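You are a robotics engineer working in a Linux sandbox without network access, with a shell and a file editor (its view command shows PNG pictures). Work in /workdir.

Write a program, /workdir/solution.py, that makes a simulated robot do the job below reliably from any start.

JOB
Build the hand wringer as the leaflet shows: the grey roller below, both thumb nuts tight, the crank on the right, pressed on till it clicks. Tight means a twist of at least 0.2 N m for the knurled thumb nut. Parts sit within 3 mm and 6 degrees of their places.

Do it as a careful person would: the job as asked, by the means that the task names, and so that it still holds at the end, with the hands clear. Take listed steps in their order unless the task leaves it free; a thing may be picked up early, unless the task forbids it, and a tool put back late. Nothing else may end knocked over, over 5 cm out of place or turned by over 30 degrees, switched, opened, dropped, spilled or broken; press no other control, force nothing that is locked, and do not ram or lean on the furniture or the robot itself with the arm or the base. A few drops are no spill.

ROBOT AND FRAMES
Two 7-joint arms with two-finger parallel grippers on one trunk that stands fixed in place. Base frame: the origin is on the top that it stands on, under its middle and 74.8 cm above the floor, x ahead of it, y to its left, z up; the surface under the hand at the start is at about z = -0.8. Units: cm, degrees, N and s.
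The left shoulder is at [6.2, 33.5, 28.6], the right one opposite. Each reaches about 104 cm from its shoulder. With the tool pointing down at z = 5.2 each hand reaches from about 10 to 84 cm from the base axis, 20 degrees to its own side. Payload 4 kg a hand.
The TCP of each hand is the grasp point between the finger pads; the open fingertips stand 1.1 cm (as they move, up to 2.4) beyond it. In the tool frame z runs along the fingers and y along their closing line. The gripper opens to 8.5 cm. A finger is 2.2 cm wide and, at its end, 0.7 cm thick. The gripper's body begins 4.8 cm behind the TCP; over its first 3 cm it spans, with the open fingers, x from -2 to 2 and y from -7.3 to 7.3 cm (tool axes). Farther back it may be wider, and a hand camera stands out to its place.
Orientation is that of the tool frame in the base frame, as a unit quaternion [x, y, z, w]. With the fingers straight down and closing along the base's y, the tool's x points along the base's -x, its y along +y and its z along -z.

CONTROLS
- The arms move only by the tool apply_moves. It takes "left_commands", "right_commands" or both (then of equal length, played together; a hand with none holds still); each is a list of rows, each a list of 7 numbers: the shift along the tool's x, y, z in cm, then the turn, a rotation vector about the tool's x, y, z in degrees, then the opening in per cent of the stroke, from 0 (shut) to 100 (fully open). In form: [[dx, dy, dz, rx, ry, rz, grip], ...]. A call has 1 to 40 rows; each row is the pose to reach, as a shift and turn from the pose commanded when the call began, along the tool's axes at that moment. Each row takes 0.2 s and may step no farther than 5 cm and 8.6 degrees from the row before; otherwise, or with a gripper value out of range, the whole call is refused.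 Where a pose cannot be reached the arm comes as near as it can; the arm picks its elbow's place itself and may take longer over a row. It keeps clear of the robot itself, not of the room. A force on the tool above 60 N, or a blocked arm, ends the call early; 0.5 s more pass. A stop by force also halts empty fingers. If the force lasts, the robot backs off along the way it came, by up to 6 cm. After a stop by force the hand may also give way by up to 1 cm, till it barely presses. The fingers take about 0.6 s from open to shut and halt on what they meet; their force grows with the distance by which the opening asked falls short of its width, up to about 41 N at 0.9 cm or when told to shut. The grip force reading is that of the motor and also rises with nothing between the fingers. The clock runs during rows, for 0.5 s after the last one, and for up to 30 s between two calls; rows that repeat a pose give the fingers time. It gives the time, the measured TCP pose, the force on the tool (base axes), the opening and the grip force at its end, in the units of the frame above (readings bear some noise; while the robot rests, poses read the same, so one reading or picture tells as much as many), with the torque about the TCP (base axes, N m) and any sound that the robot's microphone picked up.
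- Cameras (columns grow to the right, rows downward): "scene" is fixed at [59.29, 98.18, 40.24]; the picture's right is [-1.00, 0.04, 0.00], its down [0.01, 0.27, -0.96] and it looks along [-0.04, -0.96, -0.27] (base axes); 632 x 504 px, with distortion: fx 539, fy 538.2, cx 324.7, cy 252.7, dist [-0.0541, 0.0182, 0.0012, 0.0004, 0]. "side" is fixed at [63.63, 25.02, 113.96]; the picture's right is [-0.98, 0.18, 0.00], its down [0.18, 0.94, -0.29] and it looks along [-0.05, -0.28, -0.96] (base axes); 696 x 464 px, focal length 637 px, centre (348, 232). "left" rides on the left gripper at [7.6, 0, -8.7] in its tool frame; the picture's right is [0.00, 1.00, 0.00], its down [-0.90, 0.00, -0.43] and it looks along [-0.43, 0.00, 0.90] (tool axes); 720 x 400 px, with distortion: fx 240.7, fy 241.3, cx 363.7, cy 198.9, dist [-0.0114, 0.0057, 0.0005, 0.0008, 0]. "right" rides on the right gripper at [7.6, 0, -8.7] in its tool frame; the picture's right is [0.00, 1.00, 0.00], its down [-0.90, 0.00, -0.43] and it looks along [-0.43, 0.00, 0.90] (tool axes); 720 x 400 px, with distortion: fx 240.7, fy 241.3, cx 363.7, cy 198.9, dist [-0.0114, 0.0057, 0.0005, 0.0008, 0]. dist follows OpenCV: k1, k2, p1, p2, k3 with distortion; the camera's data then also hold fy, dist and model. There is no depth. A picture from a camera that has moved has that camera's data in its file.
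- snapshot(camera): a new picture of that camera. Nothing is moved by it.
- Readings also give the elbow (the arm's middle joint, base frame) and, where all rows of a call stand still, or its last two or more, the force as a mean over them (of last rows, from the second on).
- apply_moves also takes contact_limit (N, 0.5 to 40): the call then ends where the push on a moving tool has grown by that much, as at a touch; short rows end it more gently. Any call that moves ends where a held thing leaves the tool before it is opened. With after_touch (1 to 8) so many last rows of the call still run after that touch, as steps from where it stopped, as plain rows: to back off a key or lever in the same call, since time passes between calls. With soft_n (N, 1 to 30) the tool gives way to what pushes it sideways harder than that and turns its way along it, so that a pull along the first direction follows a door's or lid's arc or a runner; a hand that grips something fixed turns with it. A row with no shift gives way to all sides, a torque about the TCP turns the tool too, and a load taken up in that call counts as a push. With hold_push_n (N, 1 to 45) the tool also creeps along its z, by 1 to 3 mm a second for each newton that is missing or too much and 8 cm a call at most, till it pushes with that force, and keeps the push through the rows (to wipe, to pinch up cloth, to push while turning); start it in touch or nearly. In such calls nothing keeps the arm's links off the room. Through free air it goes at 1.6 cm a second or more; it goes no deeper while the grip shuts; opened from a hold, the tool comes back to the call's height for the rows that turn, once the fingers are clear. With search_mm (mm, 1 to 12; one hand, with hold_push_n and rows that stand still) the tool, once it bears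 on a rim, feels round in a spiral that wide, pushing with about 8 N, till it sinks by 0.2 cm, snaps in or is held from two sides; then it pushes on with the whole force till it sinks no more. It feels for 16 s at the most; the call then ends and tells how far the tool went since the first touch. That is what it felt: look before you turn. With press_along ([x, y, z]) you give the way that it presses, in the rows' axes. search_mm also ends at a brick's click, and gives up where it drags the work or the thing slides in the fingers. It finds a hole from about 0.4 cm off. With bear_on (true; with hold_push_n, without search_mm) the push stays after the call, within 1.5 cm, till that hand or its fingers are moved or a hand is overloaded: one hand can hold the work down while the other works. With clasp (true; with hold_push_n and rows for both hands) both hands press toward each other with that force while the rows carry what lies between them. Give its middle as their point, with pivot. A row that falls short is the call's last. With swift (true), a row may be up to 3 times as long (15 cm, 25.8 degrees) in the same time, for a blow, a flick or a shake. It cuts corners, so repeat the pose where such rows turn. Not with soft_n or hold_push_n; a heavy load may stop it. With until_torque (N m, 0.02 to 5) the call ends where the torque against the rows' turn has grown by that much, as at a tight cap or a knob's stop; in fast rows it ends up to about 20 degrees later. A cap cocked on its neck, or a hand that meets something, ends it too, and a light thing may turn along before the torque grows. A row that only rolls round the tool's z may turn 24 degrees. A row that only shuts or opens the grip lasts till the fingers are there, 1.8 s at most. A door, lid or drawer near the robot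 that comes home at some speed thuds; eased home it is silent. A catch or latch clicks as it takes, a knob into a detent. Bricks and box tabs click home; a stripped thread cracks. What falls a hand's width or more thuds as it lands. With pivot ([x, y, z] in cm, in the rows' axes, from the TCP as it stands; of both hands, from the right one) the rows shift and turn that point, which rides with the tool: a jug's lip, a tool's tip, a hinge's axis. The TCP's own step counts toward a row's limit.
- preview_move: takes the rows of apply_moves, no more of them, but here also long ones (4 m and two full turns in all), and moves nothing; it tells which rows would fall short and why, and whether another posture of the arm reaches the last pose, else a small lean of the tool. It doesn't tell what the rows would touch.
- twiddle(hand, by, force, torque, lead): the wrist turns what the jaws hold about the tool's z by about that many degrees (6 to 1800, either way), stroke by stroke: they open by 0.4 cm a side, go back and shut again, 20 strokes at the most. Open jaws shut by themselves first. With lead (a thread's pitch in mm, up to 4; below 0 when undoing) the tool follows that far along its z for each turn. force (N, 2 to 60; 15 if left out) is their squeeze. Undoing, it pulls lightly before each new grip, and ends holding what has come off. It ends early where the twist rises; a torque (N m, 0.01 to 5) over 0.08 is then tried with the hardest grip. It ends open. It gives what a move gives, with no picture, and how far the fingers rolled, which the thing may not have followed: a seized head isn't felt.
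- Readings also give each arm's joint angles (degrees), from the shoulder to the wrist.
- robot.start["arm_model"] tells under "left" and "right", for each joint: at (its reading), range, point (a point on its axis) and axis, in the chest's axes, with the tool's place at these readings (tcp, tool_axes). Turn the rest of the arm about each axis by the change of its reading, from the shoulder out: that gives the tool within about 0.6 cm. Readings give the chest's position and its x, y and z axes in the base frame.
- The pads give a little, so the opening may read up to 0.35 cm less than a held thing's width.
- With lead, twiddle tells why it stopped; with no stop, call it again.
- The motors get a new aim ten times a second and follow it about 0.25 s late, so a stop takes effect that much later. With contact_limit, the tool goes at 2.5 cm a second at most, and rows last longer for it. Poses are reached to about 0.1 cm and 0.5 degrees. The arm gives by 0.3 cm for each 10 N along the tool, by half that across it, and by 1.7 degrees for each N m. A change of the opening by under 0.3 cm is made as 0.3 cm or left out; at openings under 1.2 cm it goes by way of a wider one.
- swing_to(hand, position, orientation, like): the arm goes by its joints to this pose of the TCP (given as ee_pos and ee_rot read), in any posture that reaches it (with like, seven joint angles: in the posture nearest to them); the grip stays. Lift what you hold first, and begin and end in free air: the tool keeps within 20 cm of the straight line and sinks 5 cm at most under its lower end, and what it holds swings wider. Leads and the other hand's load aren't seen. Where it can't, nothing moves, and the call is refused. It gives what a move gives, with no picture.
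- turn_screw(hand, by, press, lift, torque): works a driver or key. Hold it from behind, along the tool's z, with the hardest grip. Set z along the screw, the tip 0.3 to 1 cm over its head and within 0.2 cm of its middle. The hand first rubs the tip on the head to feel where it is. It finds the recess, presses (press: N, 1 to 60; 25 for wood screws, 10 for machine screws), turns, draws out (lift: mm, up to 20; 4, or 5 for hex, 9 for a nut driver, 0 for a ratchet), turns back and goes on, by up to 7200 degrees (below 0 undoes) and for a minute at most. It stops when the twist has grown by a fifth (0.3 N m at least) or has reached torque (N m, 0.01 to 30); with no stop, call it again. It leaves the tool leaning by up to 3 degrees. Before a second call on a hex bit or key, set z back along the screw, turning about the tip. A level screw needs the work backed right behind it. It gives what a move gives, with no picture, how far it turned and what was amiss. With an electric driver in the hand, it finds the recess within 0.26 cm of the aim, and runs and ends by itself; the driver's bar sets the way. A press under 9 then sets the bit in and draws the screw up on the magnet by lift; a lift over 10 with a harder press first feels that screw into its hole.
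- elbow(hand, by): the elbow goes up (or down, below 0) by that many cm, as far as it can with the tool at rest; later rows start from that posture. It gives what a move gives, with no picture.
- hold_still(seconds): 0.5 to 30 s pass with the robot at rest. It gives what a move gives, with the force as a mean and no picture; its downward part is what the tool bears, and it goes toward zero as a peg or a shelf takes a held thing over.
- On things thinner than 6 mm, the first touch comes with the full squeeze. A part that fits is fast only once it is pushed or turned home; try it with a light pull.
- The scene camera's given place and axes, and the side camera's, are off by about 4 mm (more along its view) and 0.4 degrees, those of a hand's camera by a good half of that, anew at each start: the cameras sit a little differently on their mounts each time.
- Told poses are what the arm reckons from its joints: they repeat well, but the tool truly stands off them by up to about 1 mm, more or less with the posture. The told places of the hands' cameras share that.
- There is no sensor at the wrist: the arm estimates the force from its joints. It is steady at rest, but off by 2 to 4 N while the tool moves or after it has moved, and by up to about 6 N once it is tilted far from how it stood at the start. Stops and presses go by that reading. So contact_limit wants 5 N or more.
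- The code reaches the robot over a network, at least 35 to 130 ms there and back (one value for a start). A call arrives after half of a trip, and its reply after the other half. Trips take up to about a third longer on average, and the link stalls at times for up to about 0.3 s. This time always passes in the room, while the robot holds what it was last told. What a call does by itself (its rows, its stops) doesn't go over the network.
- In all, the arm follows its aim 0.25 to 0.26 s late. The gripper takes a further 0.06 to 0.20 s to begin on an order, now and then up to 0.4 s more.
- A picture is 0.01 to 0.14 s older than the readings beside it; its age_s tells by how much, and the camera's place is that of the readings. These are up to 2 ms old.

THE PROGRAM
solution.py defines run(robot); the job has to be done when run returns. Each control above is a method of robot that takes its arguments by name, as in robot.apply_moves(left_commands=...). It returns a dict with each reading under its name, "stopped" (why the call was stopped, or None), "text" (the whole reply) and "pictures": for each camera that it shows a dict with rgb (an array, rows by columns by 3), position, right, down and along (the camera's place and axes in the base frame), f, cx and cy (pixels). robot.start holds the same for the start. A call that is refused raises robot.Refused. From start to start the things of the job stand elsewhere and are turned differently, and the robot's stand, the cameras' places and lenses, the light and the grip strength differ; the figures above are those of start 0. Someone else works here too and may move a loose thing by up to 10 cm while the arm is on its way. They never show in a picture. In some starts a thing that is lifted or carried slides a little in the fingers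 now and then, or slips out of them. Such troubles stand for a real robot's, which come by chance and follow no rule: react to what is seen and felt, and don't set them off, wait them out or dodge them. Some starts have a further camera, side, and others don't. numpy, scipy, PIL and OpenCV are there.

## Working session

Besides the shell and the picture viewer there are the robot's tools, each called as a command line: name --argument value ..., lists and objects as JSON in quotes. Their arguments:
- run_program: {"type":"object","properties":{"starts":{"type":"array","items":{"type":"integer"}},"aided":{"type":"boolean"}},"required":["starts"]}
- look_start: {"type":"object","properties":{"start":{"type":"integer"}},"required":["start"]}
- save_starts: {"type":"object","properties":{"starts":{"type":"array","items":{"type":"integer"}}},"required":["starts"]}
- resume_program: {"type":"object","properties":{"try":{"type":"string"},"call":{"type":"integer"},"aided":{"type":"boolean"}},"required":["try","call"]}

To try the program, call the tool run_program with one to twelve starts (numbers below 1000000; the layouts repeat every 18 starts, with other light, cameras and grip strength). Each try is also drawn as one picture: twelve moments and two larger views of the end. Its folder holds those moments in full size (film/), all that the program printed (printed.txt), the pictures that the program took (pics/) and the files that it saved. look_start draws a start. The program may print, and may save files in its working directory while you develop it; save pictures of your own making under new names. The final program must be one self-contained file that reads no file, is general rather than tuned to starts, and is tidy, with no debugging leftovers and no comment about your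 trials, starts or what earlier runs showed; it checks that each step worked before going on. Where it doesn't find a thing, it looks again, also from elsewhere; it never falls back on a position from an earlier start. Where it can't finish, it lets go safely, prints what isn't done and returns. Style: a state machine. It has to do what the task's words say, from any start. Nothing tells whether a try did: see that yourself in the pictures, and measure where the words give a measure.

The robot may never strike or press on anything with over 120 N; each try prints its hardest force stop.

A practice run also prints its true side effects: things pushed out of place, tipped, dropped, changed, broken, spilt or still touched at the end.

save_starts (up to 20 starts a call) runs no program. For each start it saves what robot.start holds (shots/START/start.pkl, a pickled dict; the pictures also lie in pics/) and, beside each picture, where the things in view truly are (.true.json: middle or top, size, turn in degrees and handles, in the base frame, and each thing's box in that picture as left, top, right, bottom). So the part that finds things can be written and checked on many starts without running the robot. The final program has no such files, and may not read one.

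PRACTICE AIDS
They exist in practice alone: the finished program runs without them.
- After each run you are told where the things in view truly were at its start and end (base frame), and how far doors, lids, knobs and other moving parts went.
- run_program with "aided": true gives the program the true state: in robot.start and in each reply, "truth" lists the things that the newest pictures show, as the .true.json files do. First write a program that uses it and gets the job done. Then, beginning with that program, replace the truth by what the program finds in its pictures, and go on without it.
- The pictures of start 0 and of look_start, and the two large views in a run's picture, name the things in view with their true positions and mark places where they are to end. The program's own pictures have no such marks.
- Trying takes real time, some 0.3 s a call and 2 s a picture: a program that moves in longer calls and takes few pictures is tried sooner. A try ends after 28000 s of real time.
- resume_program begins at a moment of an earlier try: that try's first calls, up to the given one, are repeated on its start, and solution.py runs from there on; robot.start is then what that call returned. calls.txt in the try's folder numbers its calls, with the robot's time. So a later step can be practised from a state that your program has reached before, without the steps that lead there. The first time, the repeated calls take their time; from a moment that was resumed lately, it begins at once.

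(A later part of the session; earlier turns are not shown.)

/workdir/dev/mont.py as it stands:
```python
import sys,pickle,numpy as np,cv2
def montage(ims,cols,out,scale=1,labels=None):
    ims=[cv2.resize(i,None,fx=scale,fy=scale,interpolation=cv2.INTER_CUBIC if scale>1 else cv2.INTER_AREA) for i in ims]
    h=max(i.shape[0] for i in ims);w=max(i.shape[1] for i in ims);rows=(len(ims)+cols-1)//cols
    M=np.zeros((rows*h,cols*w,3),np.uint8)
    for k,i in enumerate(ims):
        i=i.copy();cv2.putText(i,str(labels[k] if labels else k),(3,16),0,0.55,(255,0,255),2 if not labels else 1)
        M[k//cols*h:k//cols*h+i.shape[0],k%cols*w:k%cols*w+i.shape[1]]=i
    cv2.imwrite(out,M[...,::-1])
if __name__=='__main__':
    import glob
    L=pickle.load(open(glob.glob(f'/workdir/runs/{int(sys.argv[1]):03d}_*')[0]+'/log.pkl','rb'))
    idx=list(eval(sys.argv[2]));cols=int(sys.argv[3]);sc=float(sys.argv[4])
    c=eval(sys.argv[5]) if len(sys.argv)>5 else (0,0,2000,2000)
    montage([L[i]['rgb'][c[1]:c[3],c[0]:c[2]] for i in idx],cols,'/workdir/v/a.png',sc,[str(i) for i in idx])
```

run_program --starts '[200,204,208,210,212,215]'

```text
start 200: the program ran to its end; ended at 858 s after 372 calls; force stops 0; side effects: none; picture: runs/046_start200/film.png
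truly, at the start (base frame, cm): bearing liner middle [48.9, -25.8, 4.0], turned 158.0 degrees; pressure block middle [32.5, -27.5, 2.4], turned 129.0 degrees; wringer spring middle [71.5, 23.8, 1.0], turned -21.0 degrees; bearing liner middle [56.7, -18.8, 4.0], turned -30.0 degrees; pressure block middle [67.3, 5.5, 2.4], turned -39.0 degrees; wringer spring middle [56.5, 14.6, 1.0], turned -158.0 degrees; grey roller middle [39.7, -27.4, 1.9], turned -47.0 degrees; yellow roller middle [73.5, 3.9, 1.9], turned -47.0 degrees; top bar middle [18.2, -26.9, 0.8], turned 142.0 degrees; knurled thumb nut middle [54.7, -14.9, 0.8], turned -47.0 degrees; knurled thumb nut middle [61.3, -5.4, 0.8], turned -78.0 degrees; wringer crank middle [74.6, 16.8, 1.0], turned 21.0 degrees; wringer frame middle [47.8, -1.5, 7.8], turned 43.0 degrees; hand wringer leaflet middle [27.9, 17.5, 12.3], turned 47.0 degrees; wringer board middle [50.5, -4.5, 0.5], turned 43.0 degrees
truly, at the end (base frame, cm): bearing liner middle [40.8, -8.0, 6.2], turned -137.0 degrees; pressure block middle [40.8, -8.0, 11.0], turned 43.0 degrees; wringer spring middle [40.9, -8.1, 12.8], turned -111.0 degrees; bearing liner middle [54.8, 4.9, 6.2], turned -137.0 degrees; pressure block middle [54.8, 4.9, 11.0], turned 43.0 degrees; wringer spring middle [54.8, 4.9, 12.8], turned -27.0 degrees; grey roller middle [47.9, -1.6, 3.9], turned 133.0 degrees; yellow roller middle [48.5, -0.9, 7.9], turned -47.0 degrees; top bar middle [47.8, -1.6, 15.2], turned -137.0 degrees; knurled thumb nut middle [39.5, -6.6, 15.6], turned 53.0 degrees; knurled thumb nut middle [56.1, 3.5, 15.6], turned -67.0 degrees; wringer crank middle [58.0, 7.9, 5.3], turned -50.0 degrees; hand wringer leaflet middle [27.9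, 17.5, 12.3], turned 47.0 degrees
left spring: the fingers did not close on it as expected
The wringer is built.

start 204: the program ran to its end; ended at 2407 s after 568 calls; force stops 0; side effects: none; picture: runs/046_start204/film.png
truly, at the start (base frame, cm): bearing liner middle [77.9, -27.0, 1.0], turned 41.0 degrees; pressure block middle [49.0, 9.2, 2.7], turned 50.0 degrees; wringer spring middle [24.2, 9.1, 1.3], turned 144.0 degrees; bearing liner middle [82.1, -22.0, 1.0], turned 48.0 degrees; pressure block middle [20.5, 21.8, 2.7], turned -122.0 degrees; wringer spring middle [24.8, 3.5, 1.3], turned 153.0 degrees; grey roller middle [69.5, -5.6, 2.2], turned 52.0 degrees; yellow roller middle [33.0, 22.5, 2.2], turned 52.0 degrees; top bar middle [62.3, -30.5, 1.4], turned 16.0 degrees; knurled thumb nut middle [59.8, 12.0, 0.6], turned -37.0 degrees; knurled thumb nut middle [48.2, 15.6, 1.1], turned 172.0 degrees; wringer crank middle [15.8, 16.0, 1.3], turned 69.0 degrees; wringer frame middle [42.6, -1.9, 8.1], turned 142.0 degrees; wringer board middle [45.1, 1.2, 0.8], turned 142.0 degrees; hand wringer leaflet middle [25.1, -23.5, 12.6], turned 144.0 degrees
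truly, at the end (base frame, cm): bearing liner middle [36.9, 5.2, 1.9], turned 148.0 degrees; pressure block middle [49.4, 9.0, 2.7], turned 50.0 degrees; wringer spring middle [24.6, 8.9, 1.3], turned 144.0 degrees; bearing liner middle [55.6, -10.6, 6.5], turned 145.0 degrees; pressure block middle [20.9, 21.6, 2.7], turned -122.0 degrees; wringer spring middle [25.1, 3.3, 1.3], turned 153.0 degrees; grey roller middle [67.0, -18.0, 2.2], turned 83.0 degrees; yellow roller middle [33.4, 22.3, 2.2], turned 52.0 degrees; top bar middle [62.6, -30.7, 1.4], turned 16.0 degrees; knurled thumb nut middle [59.8, 12.0, 0.6], turned -37.0 degrees; knurled thumb nut middle [48.5, 15.4, 1.1], turned 172.0 degrees; wringer crank middle [16.1, 15.6, 1.3], turned 65.0 degrees; hand wringer leaflet middle [25.1, -23.5, 12.6], turned 144.0 degrees
truly, parts that move: jar sealer head slides from 0 (shut) to 36 (open) mm: 0.2 at the start, 0.2 to 0.2 on the way, 0.2 at the end
right liner: it slipped out of the fingers
grey roller: it jams 5.9 cm short of its seat
grey roller: it jams 3.7 cm short of its seat
grey roller: it jams 2.5 cm short of its seat
grey roller: it jams 3.6 cm short of its seat
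grey roller: it jams 4.4 cm short of its seat
grey roller: it jams 3.2 cm short of its seat
grey roller: it jams 3.1 cm short of its seat
grey roller: it jams 3.7 cm short of its seat
grey roller: it jams 3.9 cm short of its seat
grey roller: it jams 3.3 cm short of its seat
grey roller: it jams 2.9 cm short of its seat
Not done: grey roller, yellow roller, left pressure block, right pressure block, left spring, right spring, top bar, left thumb nut, right thumb nut, crank

start 208: the program ran to its end; ended at 1007 s after 417 calls; force stops 0; side effects: none; picture: runs/046_start208/film.png
truly, at the start (base frame, cm): bearing liner middle [76.7, -15.9, 4.9], turned -43.0 degrees; pressure block middle [57.3, -6.4, 3.3], turned -43.0 degrees; wringer spring middle [28.8, 20.7, 1.9], turned 105.0 degrees; bearing liner middle [79.9, -22.2, 1.6], turned -113.0 degrees; pressure block middle [18.4, 8.1, 3.3], turned -75.0 degrees; wringer spring middle [24.1, 4.0, 1.9], turned 160.0 degrees; grey roller middle [70.8, -2.9, 2.8], turned 52.0 degrees; yellow roller middle [34.6, 25.6, 2.8], turned 52.0 degrees; top bar middle [61.5, -18.3, 2.0], turned 139.0 degrees; knurled thumb nut middle [58.0, 7.5, 1.7], turned 104.0 degrees; knurled thumb nut middle [49.3, 18.0, 1.7], turned 75.0 degrees; wringer crank middle [19.9, 18.1, 1.9], turned 132.0 degrees; hand wringer leaflet middle [36.3, -26.2, 13.2], turned 138.0 degrees; wringer frame middle [44.0, 1.1, 8.7], turned 142.0 degrees; wringer board middle [46.5, 4.2, 1.4], turned 142.0 degrees
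truly, at the end (base frame, cm): bearing liner middle [51.0, -4.8, 7.1], turned -39.0 degrees; pressure block middle [36.2, 7.2, 11.9], turned 141.0 degrees; wringer spring middle [36.3, 7.3, 13.7], turned -26.0 degrees; bearing liner middle [36.1, 7.1, 7.1], turned -39.0 degrees; pressure block middle [51.0, -4.8, 11.9], turned -39.0 degrees; wringer spring middle [51.0, -4.7, 13.7], turned -83.0 degrees; grey roller middle [43.6, 1.2, 4.8], turned 51.0 degrees; yellow roller middle [42.8, 1.7, 8.8], turned 51.0 degrees; top bar middle [43.5, 1.2, 16.1], turned 141.0 degrees; knurled thumb nut middle [49.7, -6.3, 16.5], turned -155.0 degrees; knurled thumb nut middle [37.4, 8.7, 16.5], turned 104.0 degrees; wringer crank middle [32.8, 9.9, 6.2], turned 51.0 degrees; hand wringer leaflet middle [36.3, -26.2, 13.2], turned 138.0 degrees
truly, parts that move: jar sealer head slides from 0 (shut) to 36 (open) mm: 0.2 at the start, 0.2 to 0.2 on the way, 0.2 at the end
right liner: the right arm fell short by 19.9 cm: stopped in row 1 (right hand): the held thing left the tool; the commanded pose is now the measured one
The wringer is built.

start 210: the program ran to its end; ended at 950 s after 383 calls; force stops 0; side effects: none; picture: runs/046_start210/film.png
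truly, at the start (base frame, cm): bearing liner middle [90.9, 21.9, 0.9], turned 2.0 degrees; pressure block middle [64.3, 41.3, 1.5], turned -16.0 degrees; wringer spring middle [33.3, 22.2, 1.7], turned 89.0 degrees; bearing liner middle [75.4, 24.8, 4.7], turned 3.0 degrees; pressure block middle [18.4, 10.8, 3.1], turned -104.0 degrees; wringer spring middle [32.4, 17.4, 1.7], turned -143.0 degrees; grey roller middle [72.8, 32.2, 2.6], turned 89.0 degrees; yellow roller middle [26.7, 32.6, 2.6], turned 89.0 degrees; top bar middle [78.9, 14.4, 1.8], turned 7.0 degrees; knurled thumb nut middle [52.0, 34.2, 1.5], turned -80.0 degrees; knurled thumb nut middle [43.9, 32.0, 1.5], turned -152.0 degrees; wringer crank middle [18.3, 23.7, 1.7], turned 115.0 degrees; hand wringer leaflet middle [54.6, -8.5, 13.0], turned -170.0 degrees; wringer frame middle [49.1, 19.0, 8.5], turned 179.0 degrees; wringer board middle [49.2, 23.0, 1.2], turned 179.0 degrees
truly, at the end (base frame, cm): bearing liner middle [39.7, 19.1, 6.9], turned 179.0 degrees; pressure block middle [39.7, 19.1, 11.7], turned 179.0 degrees; wringer spring middle [39.8, 19.1, 13.4], turned 170.0 degrees; bearing liner middle [58.7, 18.8, 6.9], turned -1.0 degrees; pressure block middle [58.7, 18.9, 11.7], turned -1.0 degrees; wringer spring middle [58.7, 19.0, 13.4], turned 67.0 degrees; grey roller middle [49.3, 19.0, 4.6], turned -91.0 degrees; yellow roller middle [48.3, 18.9, 8.6], turned -91.0 degrees; top bar middle [49.3, 18.9, 15.9], turned -1.0 degrees; knurled thumb nut middle [39.7, 21.0, 16.3], turned 71.0 degrees; knurled thumb nut middle [58.7, 16.9, 16.3], turned -82.0 degrees; wringer crank middle [35.3, 19.1, 6.0], turned -92.0 degrees
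The wringer is built.

start 212: the program ran to its end; ended at 979 s after 400 calls; force stops 0; side effects: none; picture: runs/046_start212/film.png
truly, at the start (base frame, cm): bearing liner middle [53.9, -17.1, 5.0], turned 85.0 degrees; pressure block middle [66.0, 4.9, 3.4], turned -115.0 degrees; wringer spring middle [41.9, 46.7, 0.9], turned -97.0 degrees; bearing liner middle [56.6, -28.9, 1.7], turned -166.0 degrees; pressure block middle [49.8, 48.9, 3.4], turned -103.0 degrees; wringer spring middle [45.6, 42.1, 2.0], turned -101.0 degrees; grey roller middle [64.6, -9.5, 2.9], turned -5.0 degrees; yellow roller middle [68.9, 36.3, 2.9], turned -5.0 degrees; top bar middle [45.4, -18.7, 2.1], turned -93.0 degrees; knurled thumb nut middle [74.5, 10.7, 1.0], turned 92.0 degrees; knurled thumb nut middle [67.8, 14.0, 1.7], turned -95.0 degrees; wringer crank middle [58.4, 48.3, 2.0], turned 3.0 degrees; hand wringer leaflet middle [26.7, 12.6, 13.3], turned 85.0 degrees; wringer frame middle [53.4, 15.1, 8.7], turned 85.0 degrees; wringer board middle [57.4, 14.8, 1.5], turned 85.0 degrees; canning lid middle [28.0, -52.3, 21.1], turned 165.0 degrees
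truly, at the end (base frame, cm): bearing liner middle [52.5, 5.7, 7.2], turned -96.0 degrees; pressure block middle [52.5, 5.7, 11.9], turned 84.0 degrees; wringer spring middle [54.5, 24.6, 13.7], turned -170.0 degrees; bearing liner middle [54.4, 24.6, 7.2], turned -96.0 degrees; pressure block middle [54.4, 24.6, 11.9], turned 84.0 degrees; wringer spring middle [52.6, 5.7, 13.7], turned 154.0 degrees; grey roller middle [53.5, 15.0, 4.9], turned 174.0 degrees; yellow roller middle [53.5, 16.0, 8.9], turned 174.0 degrees; top bar middle [53.5, 15.1, 16.1], turned -96.0 degrees; knurled thumb nut middle [56.3, 24.4, 16.6], turned -2.0 degrees; knurled thumb nut middle [50.6, 5.9, 16.6], turned 172.0 degrees; wringer crank middle [54.8, 29.0, 6.2], turned -6.0 degrees; canning lid middle [28.0, -52.3, 21.1], turned 165.0 degrees; jar sealer head middle [53.0, -63.7, 28.7], slid to 0.02 (shut 0.0, open 3.6); jar sealer pump middle [41.3, -65.6, 25.6], slid to -0.0 (shut 0.0, open 4.0); new plum jam jar middle [28.0, -52.3, 15.6], turned 165.0 degrees
truly, parts that move: jar sealer head slides from 0 (shut) to 36 (open) mm: 0.2 at the start, 0.2 to 0.2 on the way, 0.2 at the end; jar sealer pump slides from 0 (shut) to 40 (open) mm: -0 at the start, -0 to -0 on the way, -0 at the end
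The wringer is built.

start 215: the program ran to its end; ended at 899 s after 375 calls; force stops 0; side effects: none; picture: runs/046_start215/film.png
truly, at the start (base frame, cm): bearing liner middle [61.7, -4.5, 4.2], turned -38.0 degrees; pressure block middle [53.4, -16.0, 2.6], turned 24.0 degrees; wringer spring middle [55.5, 27.0, 1.2], turned -33.0 degrees; bearing liner middle [73.6, 9.5, 4.2], turned -71.0 degrees; pressure block middle [59.6, 32.1, 2.7], turned 24.0 degrees; wringer spring middle [48.0, 29.1, 1.2], turned -68.0 degrees; grey roller middle [65.9, -13.8, 2.1], turned -7.0 degrees; yellow roller middle [71.3, 31.9, 2.1], turned -7.0 degrees; top bar middle [36.2, -13.3, 1.1], turned 176.0 degrees; knurled thumb nut middle [67.0, 4.5, 1.0], turned 45.0 degrees; knurled thumb nut middle [76.1, 20.4, 1.0], turned -5.0 degrees; wringer crank middle [55.2, 47.2, 1.2], turned -141.0 degrees; hand wringer leaflet middle [29.3, 24.6, 12.5], turned 76.0 degrees; wringer frame middle [55.3, 11.1, 8.0], turned 83.0 degrees; wringer board middle [59.3, 10.7, 0.7], turned 83.0 degrees
truly, at the end (base frame, cm): bearing liner middle [54.2, 1.6, 6.4], turned -97.0 degrees; pressure block middle [56.5, 20.5, 11.2], turned 83.0 degrees; wringer spring middle [56.6, 20.5, 13.0], turned -170.0 degrees; bearing liner middle [56.5, 20.5, 6.4], turned -97.0 degrees; pressure block middle [54.3, 1.7, 11.2], turned 83.0 degrees; wringer spring middle [54.4, 1.6, 12.9], turned -113.0 degrees; grey roller middle [55.4, 11.1, 4.1], turned 173.0 degrees; yellow roller middle [55.5, 12.0, 8.1], turned 173.0 degrees; top bar middle [55.4, 11.1, 15.4], turned 83.0 degrees; knurled thumb nut middle [52.3, 1.9, 15.8], turned -46.0 degrees; knurled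 thumb nut middle [58.4, 20.3, 15.8], turned -53.0 degrees; wringer crank middle [57.1, 24.9, 5.5], turned -8.0 degrees; canning lid middle [28.2, -55.6, 20.3], turned 163.0 degrees; jar sealer head middle [52.9, -67.7, 27.9], slid to 0.02 (shut 0.0, open 3.6); jar sealer pump middle [41.1, -69.3, 24.8], slid to -0.0 (shut 0.0, open 4.0); canning lid middle [18.2, -54.4, 20.3], turned 163.0 degrees
truly, parts that move: jar sealer head slides from 0 (shut) to 36 (open) mm: 0.2 at the start, 0.2 to 0.2 on the way, 0.2 at the end; jar sealer pump slides from 0 (shut) to 40 (open) mm: -0 at the start, -0 to -0 on the way, -0 at the end
The wringer is built.
```

```bash
cd /workdir; python3 dev/sum.py 46 | cut -c1-600; grep -n "slipped" runs/046_start204/log.txt; cat dev/sh_.sh
```

```text
046_start200 L2 t=852 cpu=64 |lLin |rLin insp@44 |gRol |yRol |lpBlo |rpBlo feel@98 |lSpr [the fingers did not close on it as expected] reco@108 insp@110 |lSpr |rSpr |tBar |ltNut feel@167 |rtNut feel@250 |Cra <snap@339> insp@346 |Cra insp@359 |Cra [The wringer is built.]
046_start204 L6 t=2402 cpu=144 insp@20 |lLin insp@38 |rLin(park) [it slipped out of the fingers] reco@48 insp@50 |rLin(park) |rLin insp@80 |gRol feel@95 feel@97 feel@99 feel@101 feel@105 feel@107 feel@109 feel@111 feel@113 feel@117 feel@119 feel@121 feel@123 feel@125 feel@127 [it jams 5.9 cm short of its seat] reco@128 repl@129 insp@133 |gRol feel@147 feel@149 feel@151 feel@155 feel@157 feel@159 feel@161 [it jams 3.7 cm short of its seat] reco@162 repl@163 insp@167 |gRol feel@181 feel@183 feel@185 feel@187 feel@189 feel@193 feel@195 feel@197 feel@201 feel@203 [it jams 2.5 cm short of its seat]
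046_start208 L10 t=1003 cpu=123 |lLin repl@25 feel@31 feel@36 |rLin(park) [the right arm fell short by 19.9 cm: stopped in row 1 (right hand): th] reco@50 insp@52 |rLin(park)x2 |rLin insp@92 |gRol feel@106 insp@111 |yRol |lpBlo |rpBlo(park) |rpBlo |lSpr feel@179 |rSpr |tBar insp@201 |tBar |ltNut feel@229 |rtNut feel@311 |Cra <snap@398> insp@403 |Cra [The wringer is built.]
046_start210 L12 t=947 cpu=117 |lLin feel@29 |rLin(park)x2 |rLin |gRol |yRol |lpBlo |rpBlo repl@116 |lSpr |rSpr insp@151 |tBar |ltNut feel@180 |rtNut feel@261 |Cra sw <snap@349> insp@354 |Cra insp@368 |Cra [The wringer is built.]
046_start212 L14 t=975 cpu=127 insp@18 insp@23 |lLin |rLin(park) |rLin |gRol |yRol |lpBlo |rpBlo |lSpr insp@132 |rSpr(park) |rSpr |tBar |ltNut feel@186 |rtNut(park) |rtNut feel@279 |Cra feel@361 <snap@368> insp@374 |Cra insp@387 |Cra [The wringer is built.]
046_start215 L17 t=895 cpu=122 insp@18 insp@22 insp@27 |lLin repl@38 insp@46 |rLin |gRol |yRol |lpBlo |rpBlo |lSpr insp@130 |rSpr |tBar |ltNut feel@174 |rtNut feel@256 |Cra <snap@343> insp@349 |Cra insp@362 |Cra [The wringer is built.]
58:right liner: it slipped out of the fingers
sh_ () 
{ 
    awk -v a="$2" -v b="$3" '/^  \[[0-9]+\]/{n=substr($1,2)+0} n>=a&&n<=b' runs/$1/log.txt | sed "s/stopped in row/STOP/; s/ (.* hand): the force on the tool changed.*//; s/'press_along.*\]}//; s/apply_moves//" | cut -c1-190
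}
sh_ "$@"
```

View /workdir/runs/046_start204/film.png

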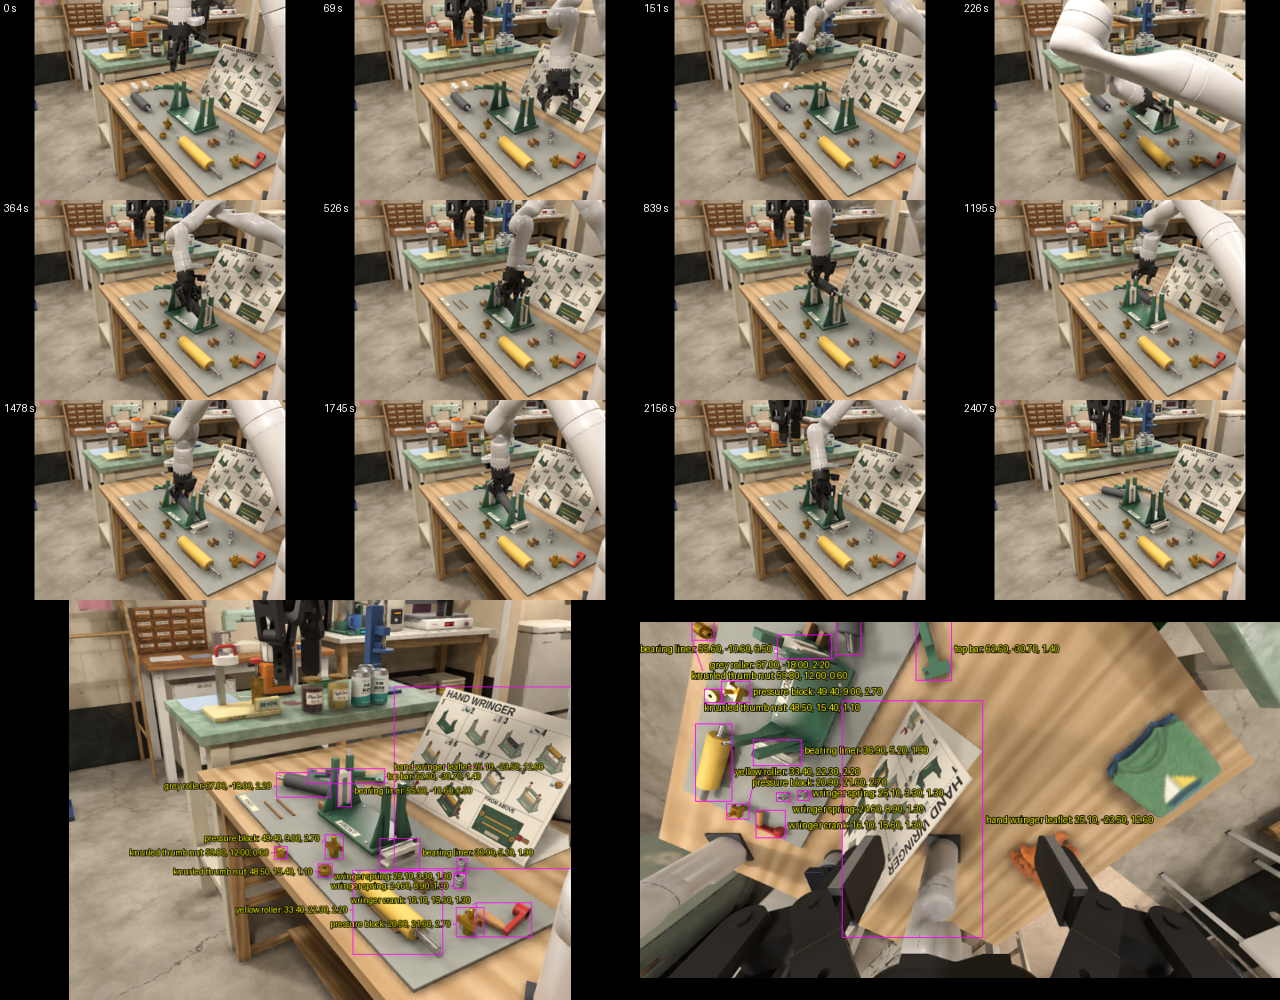

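```bash
cd /workdir && bash dev/sh_.sh 046_start204 18 135
```

```text
  [20] choose t=34 cpu=38 
  [20] inspect t=34 cpu=38 
    identify spring 0.71 at[24.8  3.6  1.3] lean0
  [24] choose t=72 cpu=39 
== left liner: left cost 6.6 fitting True lean 45>45 w2.3
  [24] approach t=72 cpu=47 
    search liner 0.62
  [27] grip t=90 cpu=47 
      #28  left {'contact_limit': 8.0} F[-1.1, -1.3, 0.2] M[0.23, -0.14, 0.14] o4.32 p[79.05, -19.37, 2.22] 
  [29] lift t=95 cpu=47 
  [30] carry_over t=96 cpu=47 
    search liner 0.54
    search liner 0.59
    fit frame 0.73 d[-0.04  0.    0.06][-0.1  0.2 -0. ]
  [32] align t=101 cpu=48 [15.47  0.15  1.27]
      #33  left {'contact_limit': 8.0} F[-2.3, -2.4, -0.1] M[0.64, -0.4, 0.22] o2.28 p[50.89, -6.75, 22.74] 
    search liner 0.59
    search liner 0.61
    fit frame 0.76 d[0.04 0.04 0.08][-0.1  0.1 -0.1]
  [34] insert t=103 cpu=48 [12.19  0.09  0.24]
      #35  left {'contact_limit': 8.0} F[-2.7, -6.6, 1.5] M[0.88, -0.3, 0.0] o2.28 p[50.91, -6.72, 10.49] STOP 39
  [35] release t=112 cpu=48 [-0.07  0.06  0.32]
    search liner 0.60
    search liner 0.67
  [38] inspect t=115 cpu=48 
    fit frame 0.74 d[0.01 0.   0.02][0.  0.1 0.1]
    search liner 0.61
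    search liner 0.68
  [42] choose t=123 cpu=49 
== right liner: right cost 12.7 fitting False lean 15>15 w2.3
  [42] approach t=123 cpu=57 
    search liner 0.83
  [45] grip t=139 cpu=57 
      #46  right {'contact_limit': 8.0} F[1.2, 0.4, -1.3] M[-0.12, 0.13, 0.07] o4.29 p[75.94, -24.71, 2.69] 
  [47] lift t=144 cpu=57 
      #48  right {} F[0.0, 0.2, -0.6] M[0.04, -0.02, -0.07] o0.0 p[75.89, -24.69, 9.42] STOP 4 (right hand): the held thing left the tool; the commanded pose is now the measured one
  [48] carry_over t=145 cpu=57 
right liner: it slipped out of the fingers
  [48] recover t=145 cpu=57 
  [50] inspect t=148 cpu=57 
    identify liner 0.72 at[ 76.4 -25.5   1.1] lean90
  [55] choose t=161 cpu=59 
== right liner: right cost 13.2 fitting False lean 15>15 w2.3
  [55] approach t=161 cpu=67 
    search liner 0.82
  [57] grip t=173 cpu=67 
      #58  right {'contact_limit': 8.0} F[-0.1, 2.4, -0.4] M[-0.26, -0.15, 0.12] o4.36 p[77.21, -27.77, 2.72] 
  [59] lift t=179 cpu=68 
  [60] carry_over t=180 cpu=68 
    search liner 0.83
    search liner 0.83
  [62] set_down t=186 cpu=68 
      #63  right {'contact_limit': 5} F[-1.3, 2.3, -0.2] M[-0.28, -0.13, -0.15] o2.28 p[57.48, -18.25, 3.59] STOP 10
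    search liner 0.74
  [66] choose t=192 cpu=68 
== right liner: left cost 5.6 fitting True lean 30>60 w2.3
  [66] approach t=192 cpu=68 
    search liner 0.64
  [69] grip t=200 cpu=68 
      #70  left {'contact_limit': 8.0} F[-2.0, -3.1, -0.4] M[0.73, -0.32, 0.07] o4.32 p[57.54, -16.86, 3.36] 
  [71] lift t=205 cpu=68 
  [72] carry_over t=207 cpu=68 
    search liner 0.65
    search liner 0.66
    fit frame 0.82 d[ 0.07  0.04 -0.  ][0.  0.  0.1]
  [74] align t=214 cpu=69 [15.74  0.26  2.76]
      #75  left {'contact_limit': 8.0} F[-3.1, -5.5, 0.0] M[0.86, -0.43, 0.04] o2.28 p[35.95, 4.9, 22.48] 
    search liner 0.66
    search liner 0.67
    fit frame 0.80 d[-0.01 -0.03  0.03][ 0. -0.  0.]
  [76] insert t=216 cpu=69 [12.23  0.11  0.25]
      #77  left {'contact_limit': 8.0} F[-3.0, -4.9, 1.1] M[0.69, -0.45, 0.04] o2.28 p[35.99, 5.03, 10.34] STOP 38
  [77] release t=225 cpu=69 [0.08 0.14 0.39]
    search liner 0.60
    search liner 0.66
  [80] inspect t=227 cpu=69 
    fit frame 0.72 d[-0.   -0.04  0.03][ 0.1 -0.  -0.1]
    search liner 0.73
    search liner 0.73
  [84] choose t=233 cpu=70 
== grey roller: right cost 5.6 fitting True lean 15>19 w4.0
  [84] approach t=233 cpu=71 
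    search grey roller 0.80
  [87] grip t=242 cpu=71 
      #88  right {'contact_limit': 8.0} F[0.3, 0.7, -0.4] M[-0.09, 0.04, 0.05] o6.01 p[70.78, -6.59, 3.62] 
  [89] lift t=247 cpu=71 
  [90] carry_over t=249 cpu=71 
    search grey roller 0.81
    search grey roller 0.81
    fit frame 0.76 d[-0.02 -0.01  0.02][0.  0.  0.1]
  [92] align t=255 cpu=71 [13.99  0.14  0.19]
      #93  right {'contact_limit': 8.0} F[-0.4, 1.0, -4.1] M[-0.03, 0.11, 0.06] o3.96 p[41.09, -1.11, 16.5] 
    search grey roller 0.85
    search grey roller 0.85
    fit frame 0.80 d[-0.01  0.02  0.02][ 0.  0. -0.]
  [94] insert t=257 cpu=72 [11.05  0.06  0.39]
      #95  right {'contact_limit': 8.0} F[-1.2, 0.9, -4.6] M[0.02, -0.13, -0.16] o3.96 p[41.19, -1.11, 12.2] STOP 18
  [95] feel t=262 cpu=72 [6.77 0.05 0.49]
      #96  right {'hold_push_n': 8.0, 'search_mm': 4,  F[0.0, 1.4, -3.5] M[-0.18, 0.01, -0.19] o3.96 p[41.21, -1.24, 9.94] the right tool went since the first touch: [-0.02, -0.13, -2.12] | 
  [96] insert t=267 cpu=72 [5.07 0.18 9.34]
      #97  right {'contact_limit': 8.0} F[-0.9, 0.1, -4.9] M[0.08, 0.02, -0.04] o3.96 p[41.27, -1.13, 10.32] STOP 4
  [97] feel t=268 cpu=72 [5.21 0.18 1.9 ]
      #98  right {'hold_push_n': 8.0, 'search_mm': 4,  F[-1.2, 0.2, -3.1] M[-0.04, -0.17, -0.07] o3.96 p[41.24, -1.13, 8.56] the right tool went since the first touch: [0.0, -0.04, -1.57] | 
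  [98] insert t=273 cpu=72 [3.93 0.14 9.13]
      #99  right {'contact_limit': 8.0} F[-0.1, 0.6, -5.5] M[-0.18, 0.08, 0.01] o3.99 p[41.21, -1.25, 8.81] STOP 4
  [99] feel t=274 cpu=72 [3.97 0.12 2.46]
      #100  right {'hold_push_n': 8.0, 'search_mm': 4,  F[-3.8, 10.7, 3.0] M[-0.11, -0.12, 0.01] o3.96 p[41.31, -1.15, 8.43] the right tool went since the first touch: [0.18, 0.04, -0.01]
  [100] insert t=292 cpu=72 [3.63 0.14 5.02]
      #101  right {'contact_limit': 8.0} F[0.8, 2.0, -5.9] M[0.08, 0.21, -0.1] o3.96 p[41.39, -1.34, 8.42] STOP 2
  [101] feel t=293 cpu=72 [3.6  0.18 2.6 ]
      #102  right {'hold_push_n': 8.0, 'search_mm': 4,  F[-6.6, 4.1, 4.7] M[-0.29, -0.04, -0.11] o3.96 p[41.33, -0.86, 8.37] the right tool went since the first touch: [-0.06, 0.47, -0.06]
    search grey roller 0.47
    search grey roller 0.67
    fit frame 0.77 d[-0.01 -0.02  0.02][ 0.   0.  -0.1]
  [104] insert t=311 cpu=72 [11.74  0.37 23.74]
      #105  right {'contact_limit': 8.0} F[-0.9, 2.9, -3.5] M[-0.11, 0.07, -0.06] o3.96 p[41.36, -1.18, 11.84] STOP 18
  [105] feel t=316 cpu=72 [7.38 0.05 0.46]
      #106  right {'hold_push_n': 8.0, 'search_mm': 4,  F[-1.3, 2.8, -3.9] M[-0.28, -0.16, -0.09] o3.96 p[41.58, -1.41, 8.18] the right tool went since the first touch: [0.22, -0.25, -3.66] 
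  [106] insert t=327 cpu=72 [4.18 0.04 9.78]
      #107  right {'contact_limit': 8.0} F[-1.0, 2.3, -2.7] M[-0.25, -0.13, 0.1] o3.96 p[41.48, -1.25, 8.39] STOP 2
  [107] feel t=328 cpu=72 [4.37 0.18 8.6 ]
      #108  right {'hold_push_n': 8.0, 'search_mm': 4,  F[-0.6, 4.3, 3.4] M[-0.03, -0.28, -0.7] o3.96 p[41.29, -1.48, 7.86] the right tool went since the first touch: [-0.19, -0.23, -0.07]
  [108] insert t=346 cpu=72 [ 3.97  0.16 10.92]
      #109  right {'contact_limit': 8.0} F[1.2, 2.5, -4.6] M[-0.08, -0.2, -0.35] o3.96 p[41.78, -1.3, 7.9] STOP 3
  [109] feel t=347 cpu=72 [4.   0.59 8.49]
      #110  right {'hold_push_n': 8.0, 'search_mm': 4,  F[-1.5, 4.3, 3.0] M[-0.6, -0.68, 0.1] o3.96 p[42.05, -0.62, 7.54] the right tool went since the first touch: [0.27, 0.7, -0.32]
  [110] insert t=364 cpu=72 [ 3.82  0.27 12.87]
      #111  right {'contact_limit': 8.0} F[-2.7, 3.0, 2.1] M[-0.56, -0.57, -0.18] o3.96 p[42.46, -0.54, 7.66] STOP 3
  [111] feel t=365 cpu=72 [ 3.93  0.51 10.68]
      #112  right {'hold_push_n': 8.0, 'search_mm': 4,  F[-10.1, 13.4, 4.5] M[-0.92, -0.48, 0.26] o3.96 p[42.5, -0.59, 7.45] the right tool went since the first touch: [0.07, -0.13, -0.05]
  [112] insert t=382 cpu=72 [ 3.94  0.15 11.29]
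      #113  right {'contact_limit': 8.0} F[6.2, -0.7, -6.2] M[-0.01, -0.13, -0.29] o3.96 p[43.02, -0.79, 7.52] STOP 2
  [113] feel t=384 cpu=72 [3.99 0.59 9.79]
      #114  right {'hold_push_n': 8.0, 'search_mm': 4,  F[-2.0, 1.2, 5.9] M[-0.07, 0.02, -0.07] o3.96 p[42.96, -1.17, 7.45] the right tool went since the first touch: [-0.08, -0.41, -0.03]
    search grey roller 0.39
    search grey roller 0.83
    fit frame 0.44 d[0.11 0.11 0.01][ 0.  -0.   0.6]
    search frame 0.76
  [116] insert t=402 cpu=73 [10.77  0.45 21.55]
      #117  right {'contact_limit': 8.0} F[-2.6, 4.7, -2.4] M[-0.21, -0.33, -0.04] o3.96 p[43.05, -1.36, 14.3] STOP 9
  [117] feel t=405 cpu=73 [10.33  0.11  0.51]
      #118  right {'hold_push_n': 8.0, 'search_mm': 4,  F[-2.0, 2.4, -3.9] M[-0.15, -0.23, 0.0] o3.96 p[43.19, -1.18, 10.53] the right tool went since the first touch: [0.08, 0.14, -3.7] | S
  [118] insert t=412 cpu=73 [6.94 0.06 9.31]
      #119  right {'contact_limit': 8.0} F[-3.1, 1.5, -0.8] M[-0.33, -0.56, -0.15] o3.96 p[43.47, -1.12, 11.07] STOP 4
  [119] feel t=414 cpu=73 [7.43 0.28 7.15]
      #120  right {'hold_push_n': 8.0, 'search_mm': 4,  F[-1.9, 0.9, -3.5] M[0.02, -0.23, -0.08] o3.96 p[43.11, -1.19, 8.5] the right tool went since the first touch: [-0.36, -0.08, -2.54] |
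  [120] insert t=423 cpu=73 [ 5.43  0.16 15.9 ]
      #121  right {'contact_limit': 8.0} F[0.3, 0.5, -2.3] M[-0.3, -0.19, -0.42] o3.96 p[43.34, -1.26, 9.1] STOP 4
  [121] feel t=425 cpu=73 [ 5.98  0.14 13.84]
      #122  right {'hold_push_n': 8.0, 'search_mm': 4,  F[-1.6, 1.0, -3.5] M[0.01, 0.0, -0.18] o3.96 p[43.42, -1.34, 7.51] the right tool went since the first touch: [0.1, -0.1, -1.55] | STO
  [122] insert t=431 cpu=73 [ 5.02  0.37 20.86]
      #123  right {'contact_limit': 8.0} F[0.7, -0.3, -2.0] M[-0.17, -0.45, -0.22] o3.96 p[43.42, -1.26, 7.84] STOP 2
  [123] feel t=432 cpu=73 [ 5.32  0.37 19.17]
      #124  right {'hold_push_n': 8.0, 'search_mm': 4,  F[-1.5, -0.2, -2.2] M[0.09, -0.05, -0.19] o3.96 p[43.45, -1.18, 7.49] the right tool went since the first touch: [0.05, 0.07, -0.24] |
  [124] insert t=441 cpu=73 [ 5.35  0.56 20.59]
      #125  right {'contact_limit': 8.0} F[0.2, 0.0, -5.5] M[0.21, 0.02, -0.16] o3.96 p[43.57, -1.23, 7.66] STOP 2
  [125] feel t=442 cpu=73 [ 5.51  0.41 19.84]
      #126  right {'hold_push_n': 8.0, 'search_mm': 4,  F[-1.3, 1.8, -3.3] M[-0.13, 0.05, -0.01] o3.96 p[43.59, -1.27, 7.49] the right tool went since the first touch: [0.02, -0.08, -0.11] |
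  [126] insert t=451 cpu=73 [ 5.68  0.71 20.81]
      #127  right {'contact_limit': 8.0} F[1.2, -0.8, 0.4] M[-0.36, -0.44, -0.16] o3.96 p[43.62, -1.28, 7.68] STOP 2
  [127] feel t=452 cpu=73 [ 5.87  0.63 19.81]
      #128  right {'hold_push_n': 8.0, 'search_mm': 4,  F[-13.3, -1.7, 3.9] M[-1.31, -1.96, -0.77] o3.96 p[43.02, -1.24, 7.76] the right tool went since the first touch: [-0.64, -0.03, 0.18]
grey roller: it jams 5.9 cm short of its seat
  [128] recover t=469 cpu=73 [ 5.92  1.19 19.52]
  [129] replan t=471 cpu=73 [17.09  0.14 15.94]
  [129] lay_down t=471 cpu=76 [17.09  0.14 15.94]
      #131  right {'contact_limit': 5} F[1.8, -0.9, -5.2] M[-0.17, -0.24, 0.01] o3.96 p[57.2, -22.6, 2.88] STOP 2
  [133] inspect t=488 cpu=78 
    identify grey roller 0.76 at[ 55.9 -22.4   2.3] lean0
```

```bash
cd /workdir/dev && ls ../runs/046_start204/pics | grep png | head -50 | tr '\n' ' '; cat pm.py
```

```text
000_left.png 000_right.png 000_scene.png 000_side.png 004_left.png 006_left.png 009_left.png 011_left.png 013_left.png 017_right.png 019_right.png 022_right.png 025_right.png 028_right.png 030_right.png 034_left.png 041_left.png 043_left.png 048_left.png 051_left.png 053_left.png 057_right.png 066_right.png 070_right.png 073_right.png 079_right.png 083_right.png 087_left.png 093_left.png 095_left.png 100_left.png 102_left.png 104_left.png 108_right.png 114_right.png 116_right.png 129_right.png 145_right.png 167_right.png 170_right.png 172_right.png 177_right.png 179_right.png 189_right.png 206_right.png 208_right.png 210_right.png 215_right.png 217_right.png 231_right.png """pm.py RUN cols scale name name ... -> v/a.png of pics"""
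import sys,cv2
from mont import montage
r,cols,sc,*n=sys.argv[1:]
montage([cv2.imread(f'/workdir/runs/{r}/pics/{k}.png')[...,::-1] for k in n],int(cols),'/workdir/v/a.png',float(sc),n)
```

```bash
cd /workdir/dev && python3 pm.py 046_start204 2 1.0 034_left 041_left 051_left 053_left 102_left 104_left
```

```text
(no output)
```

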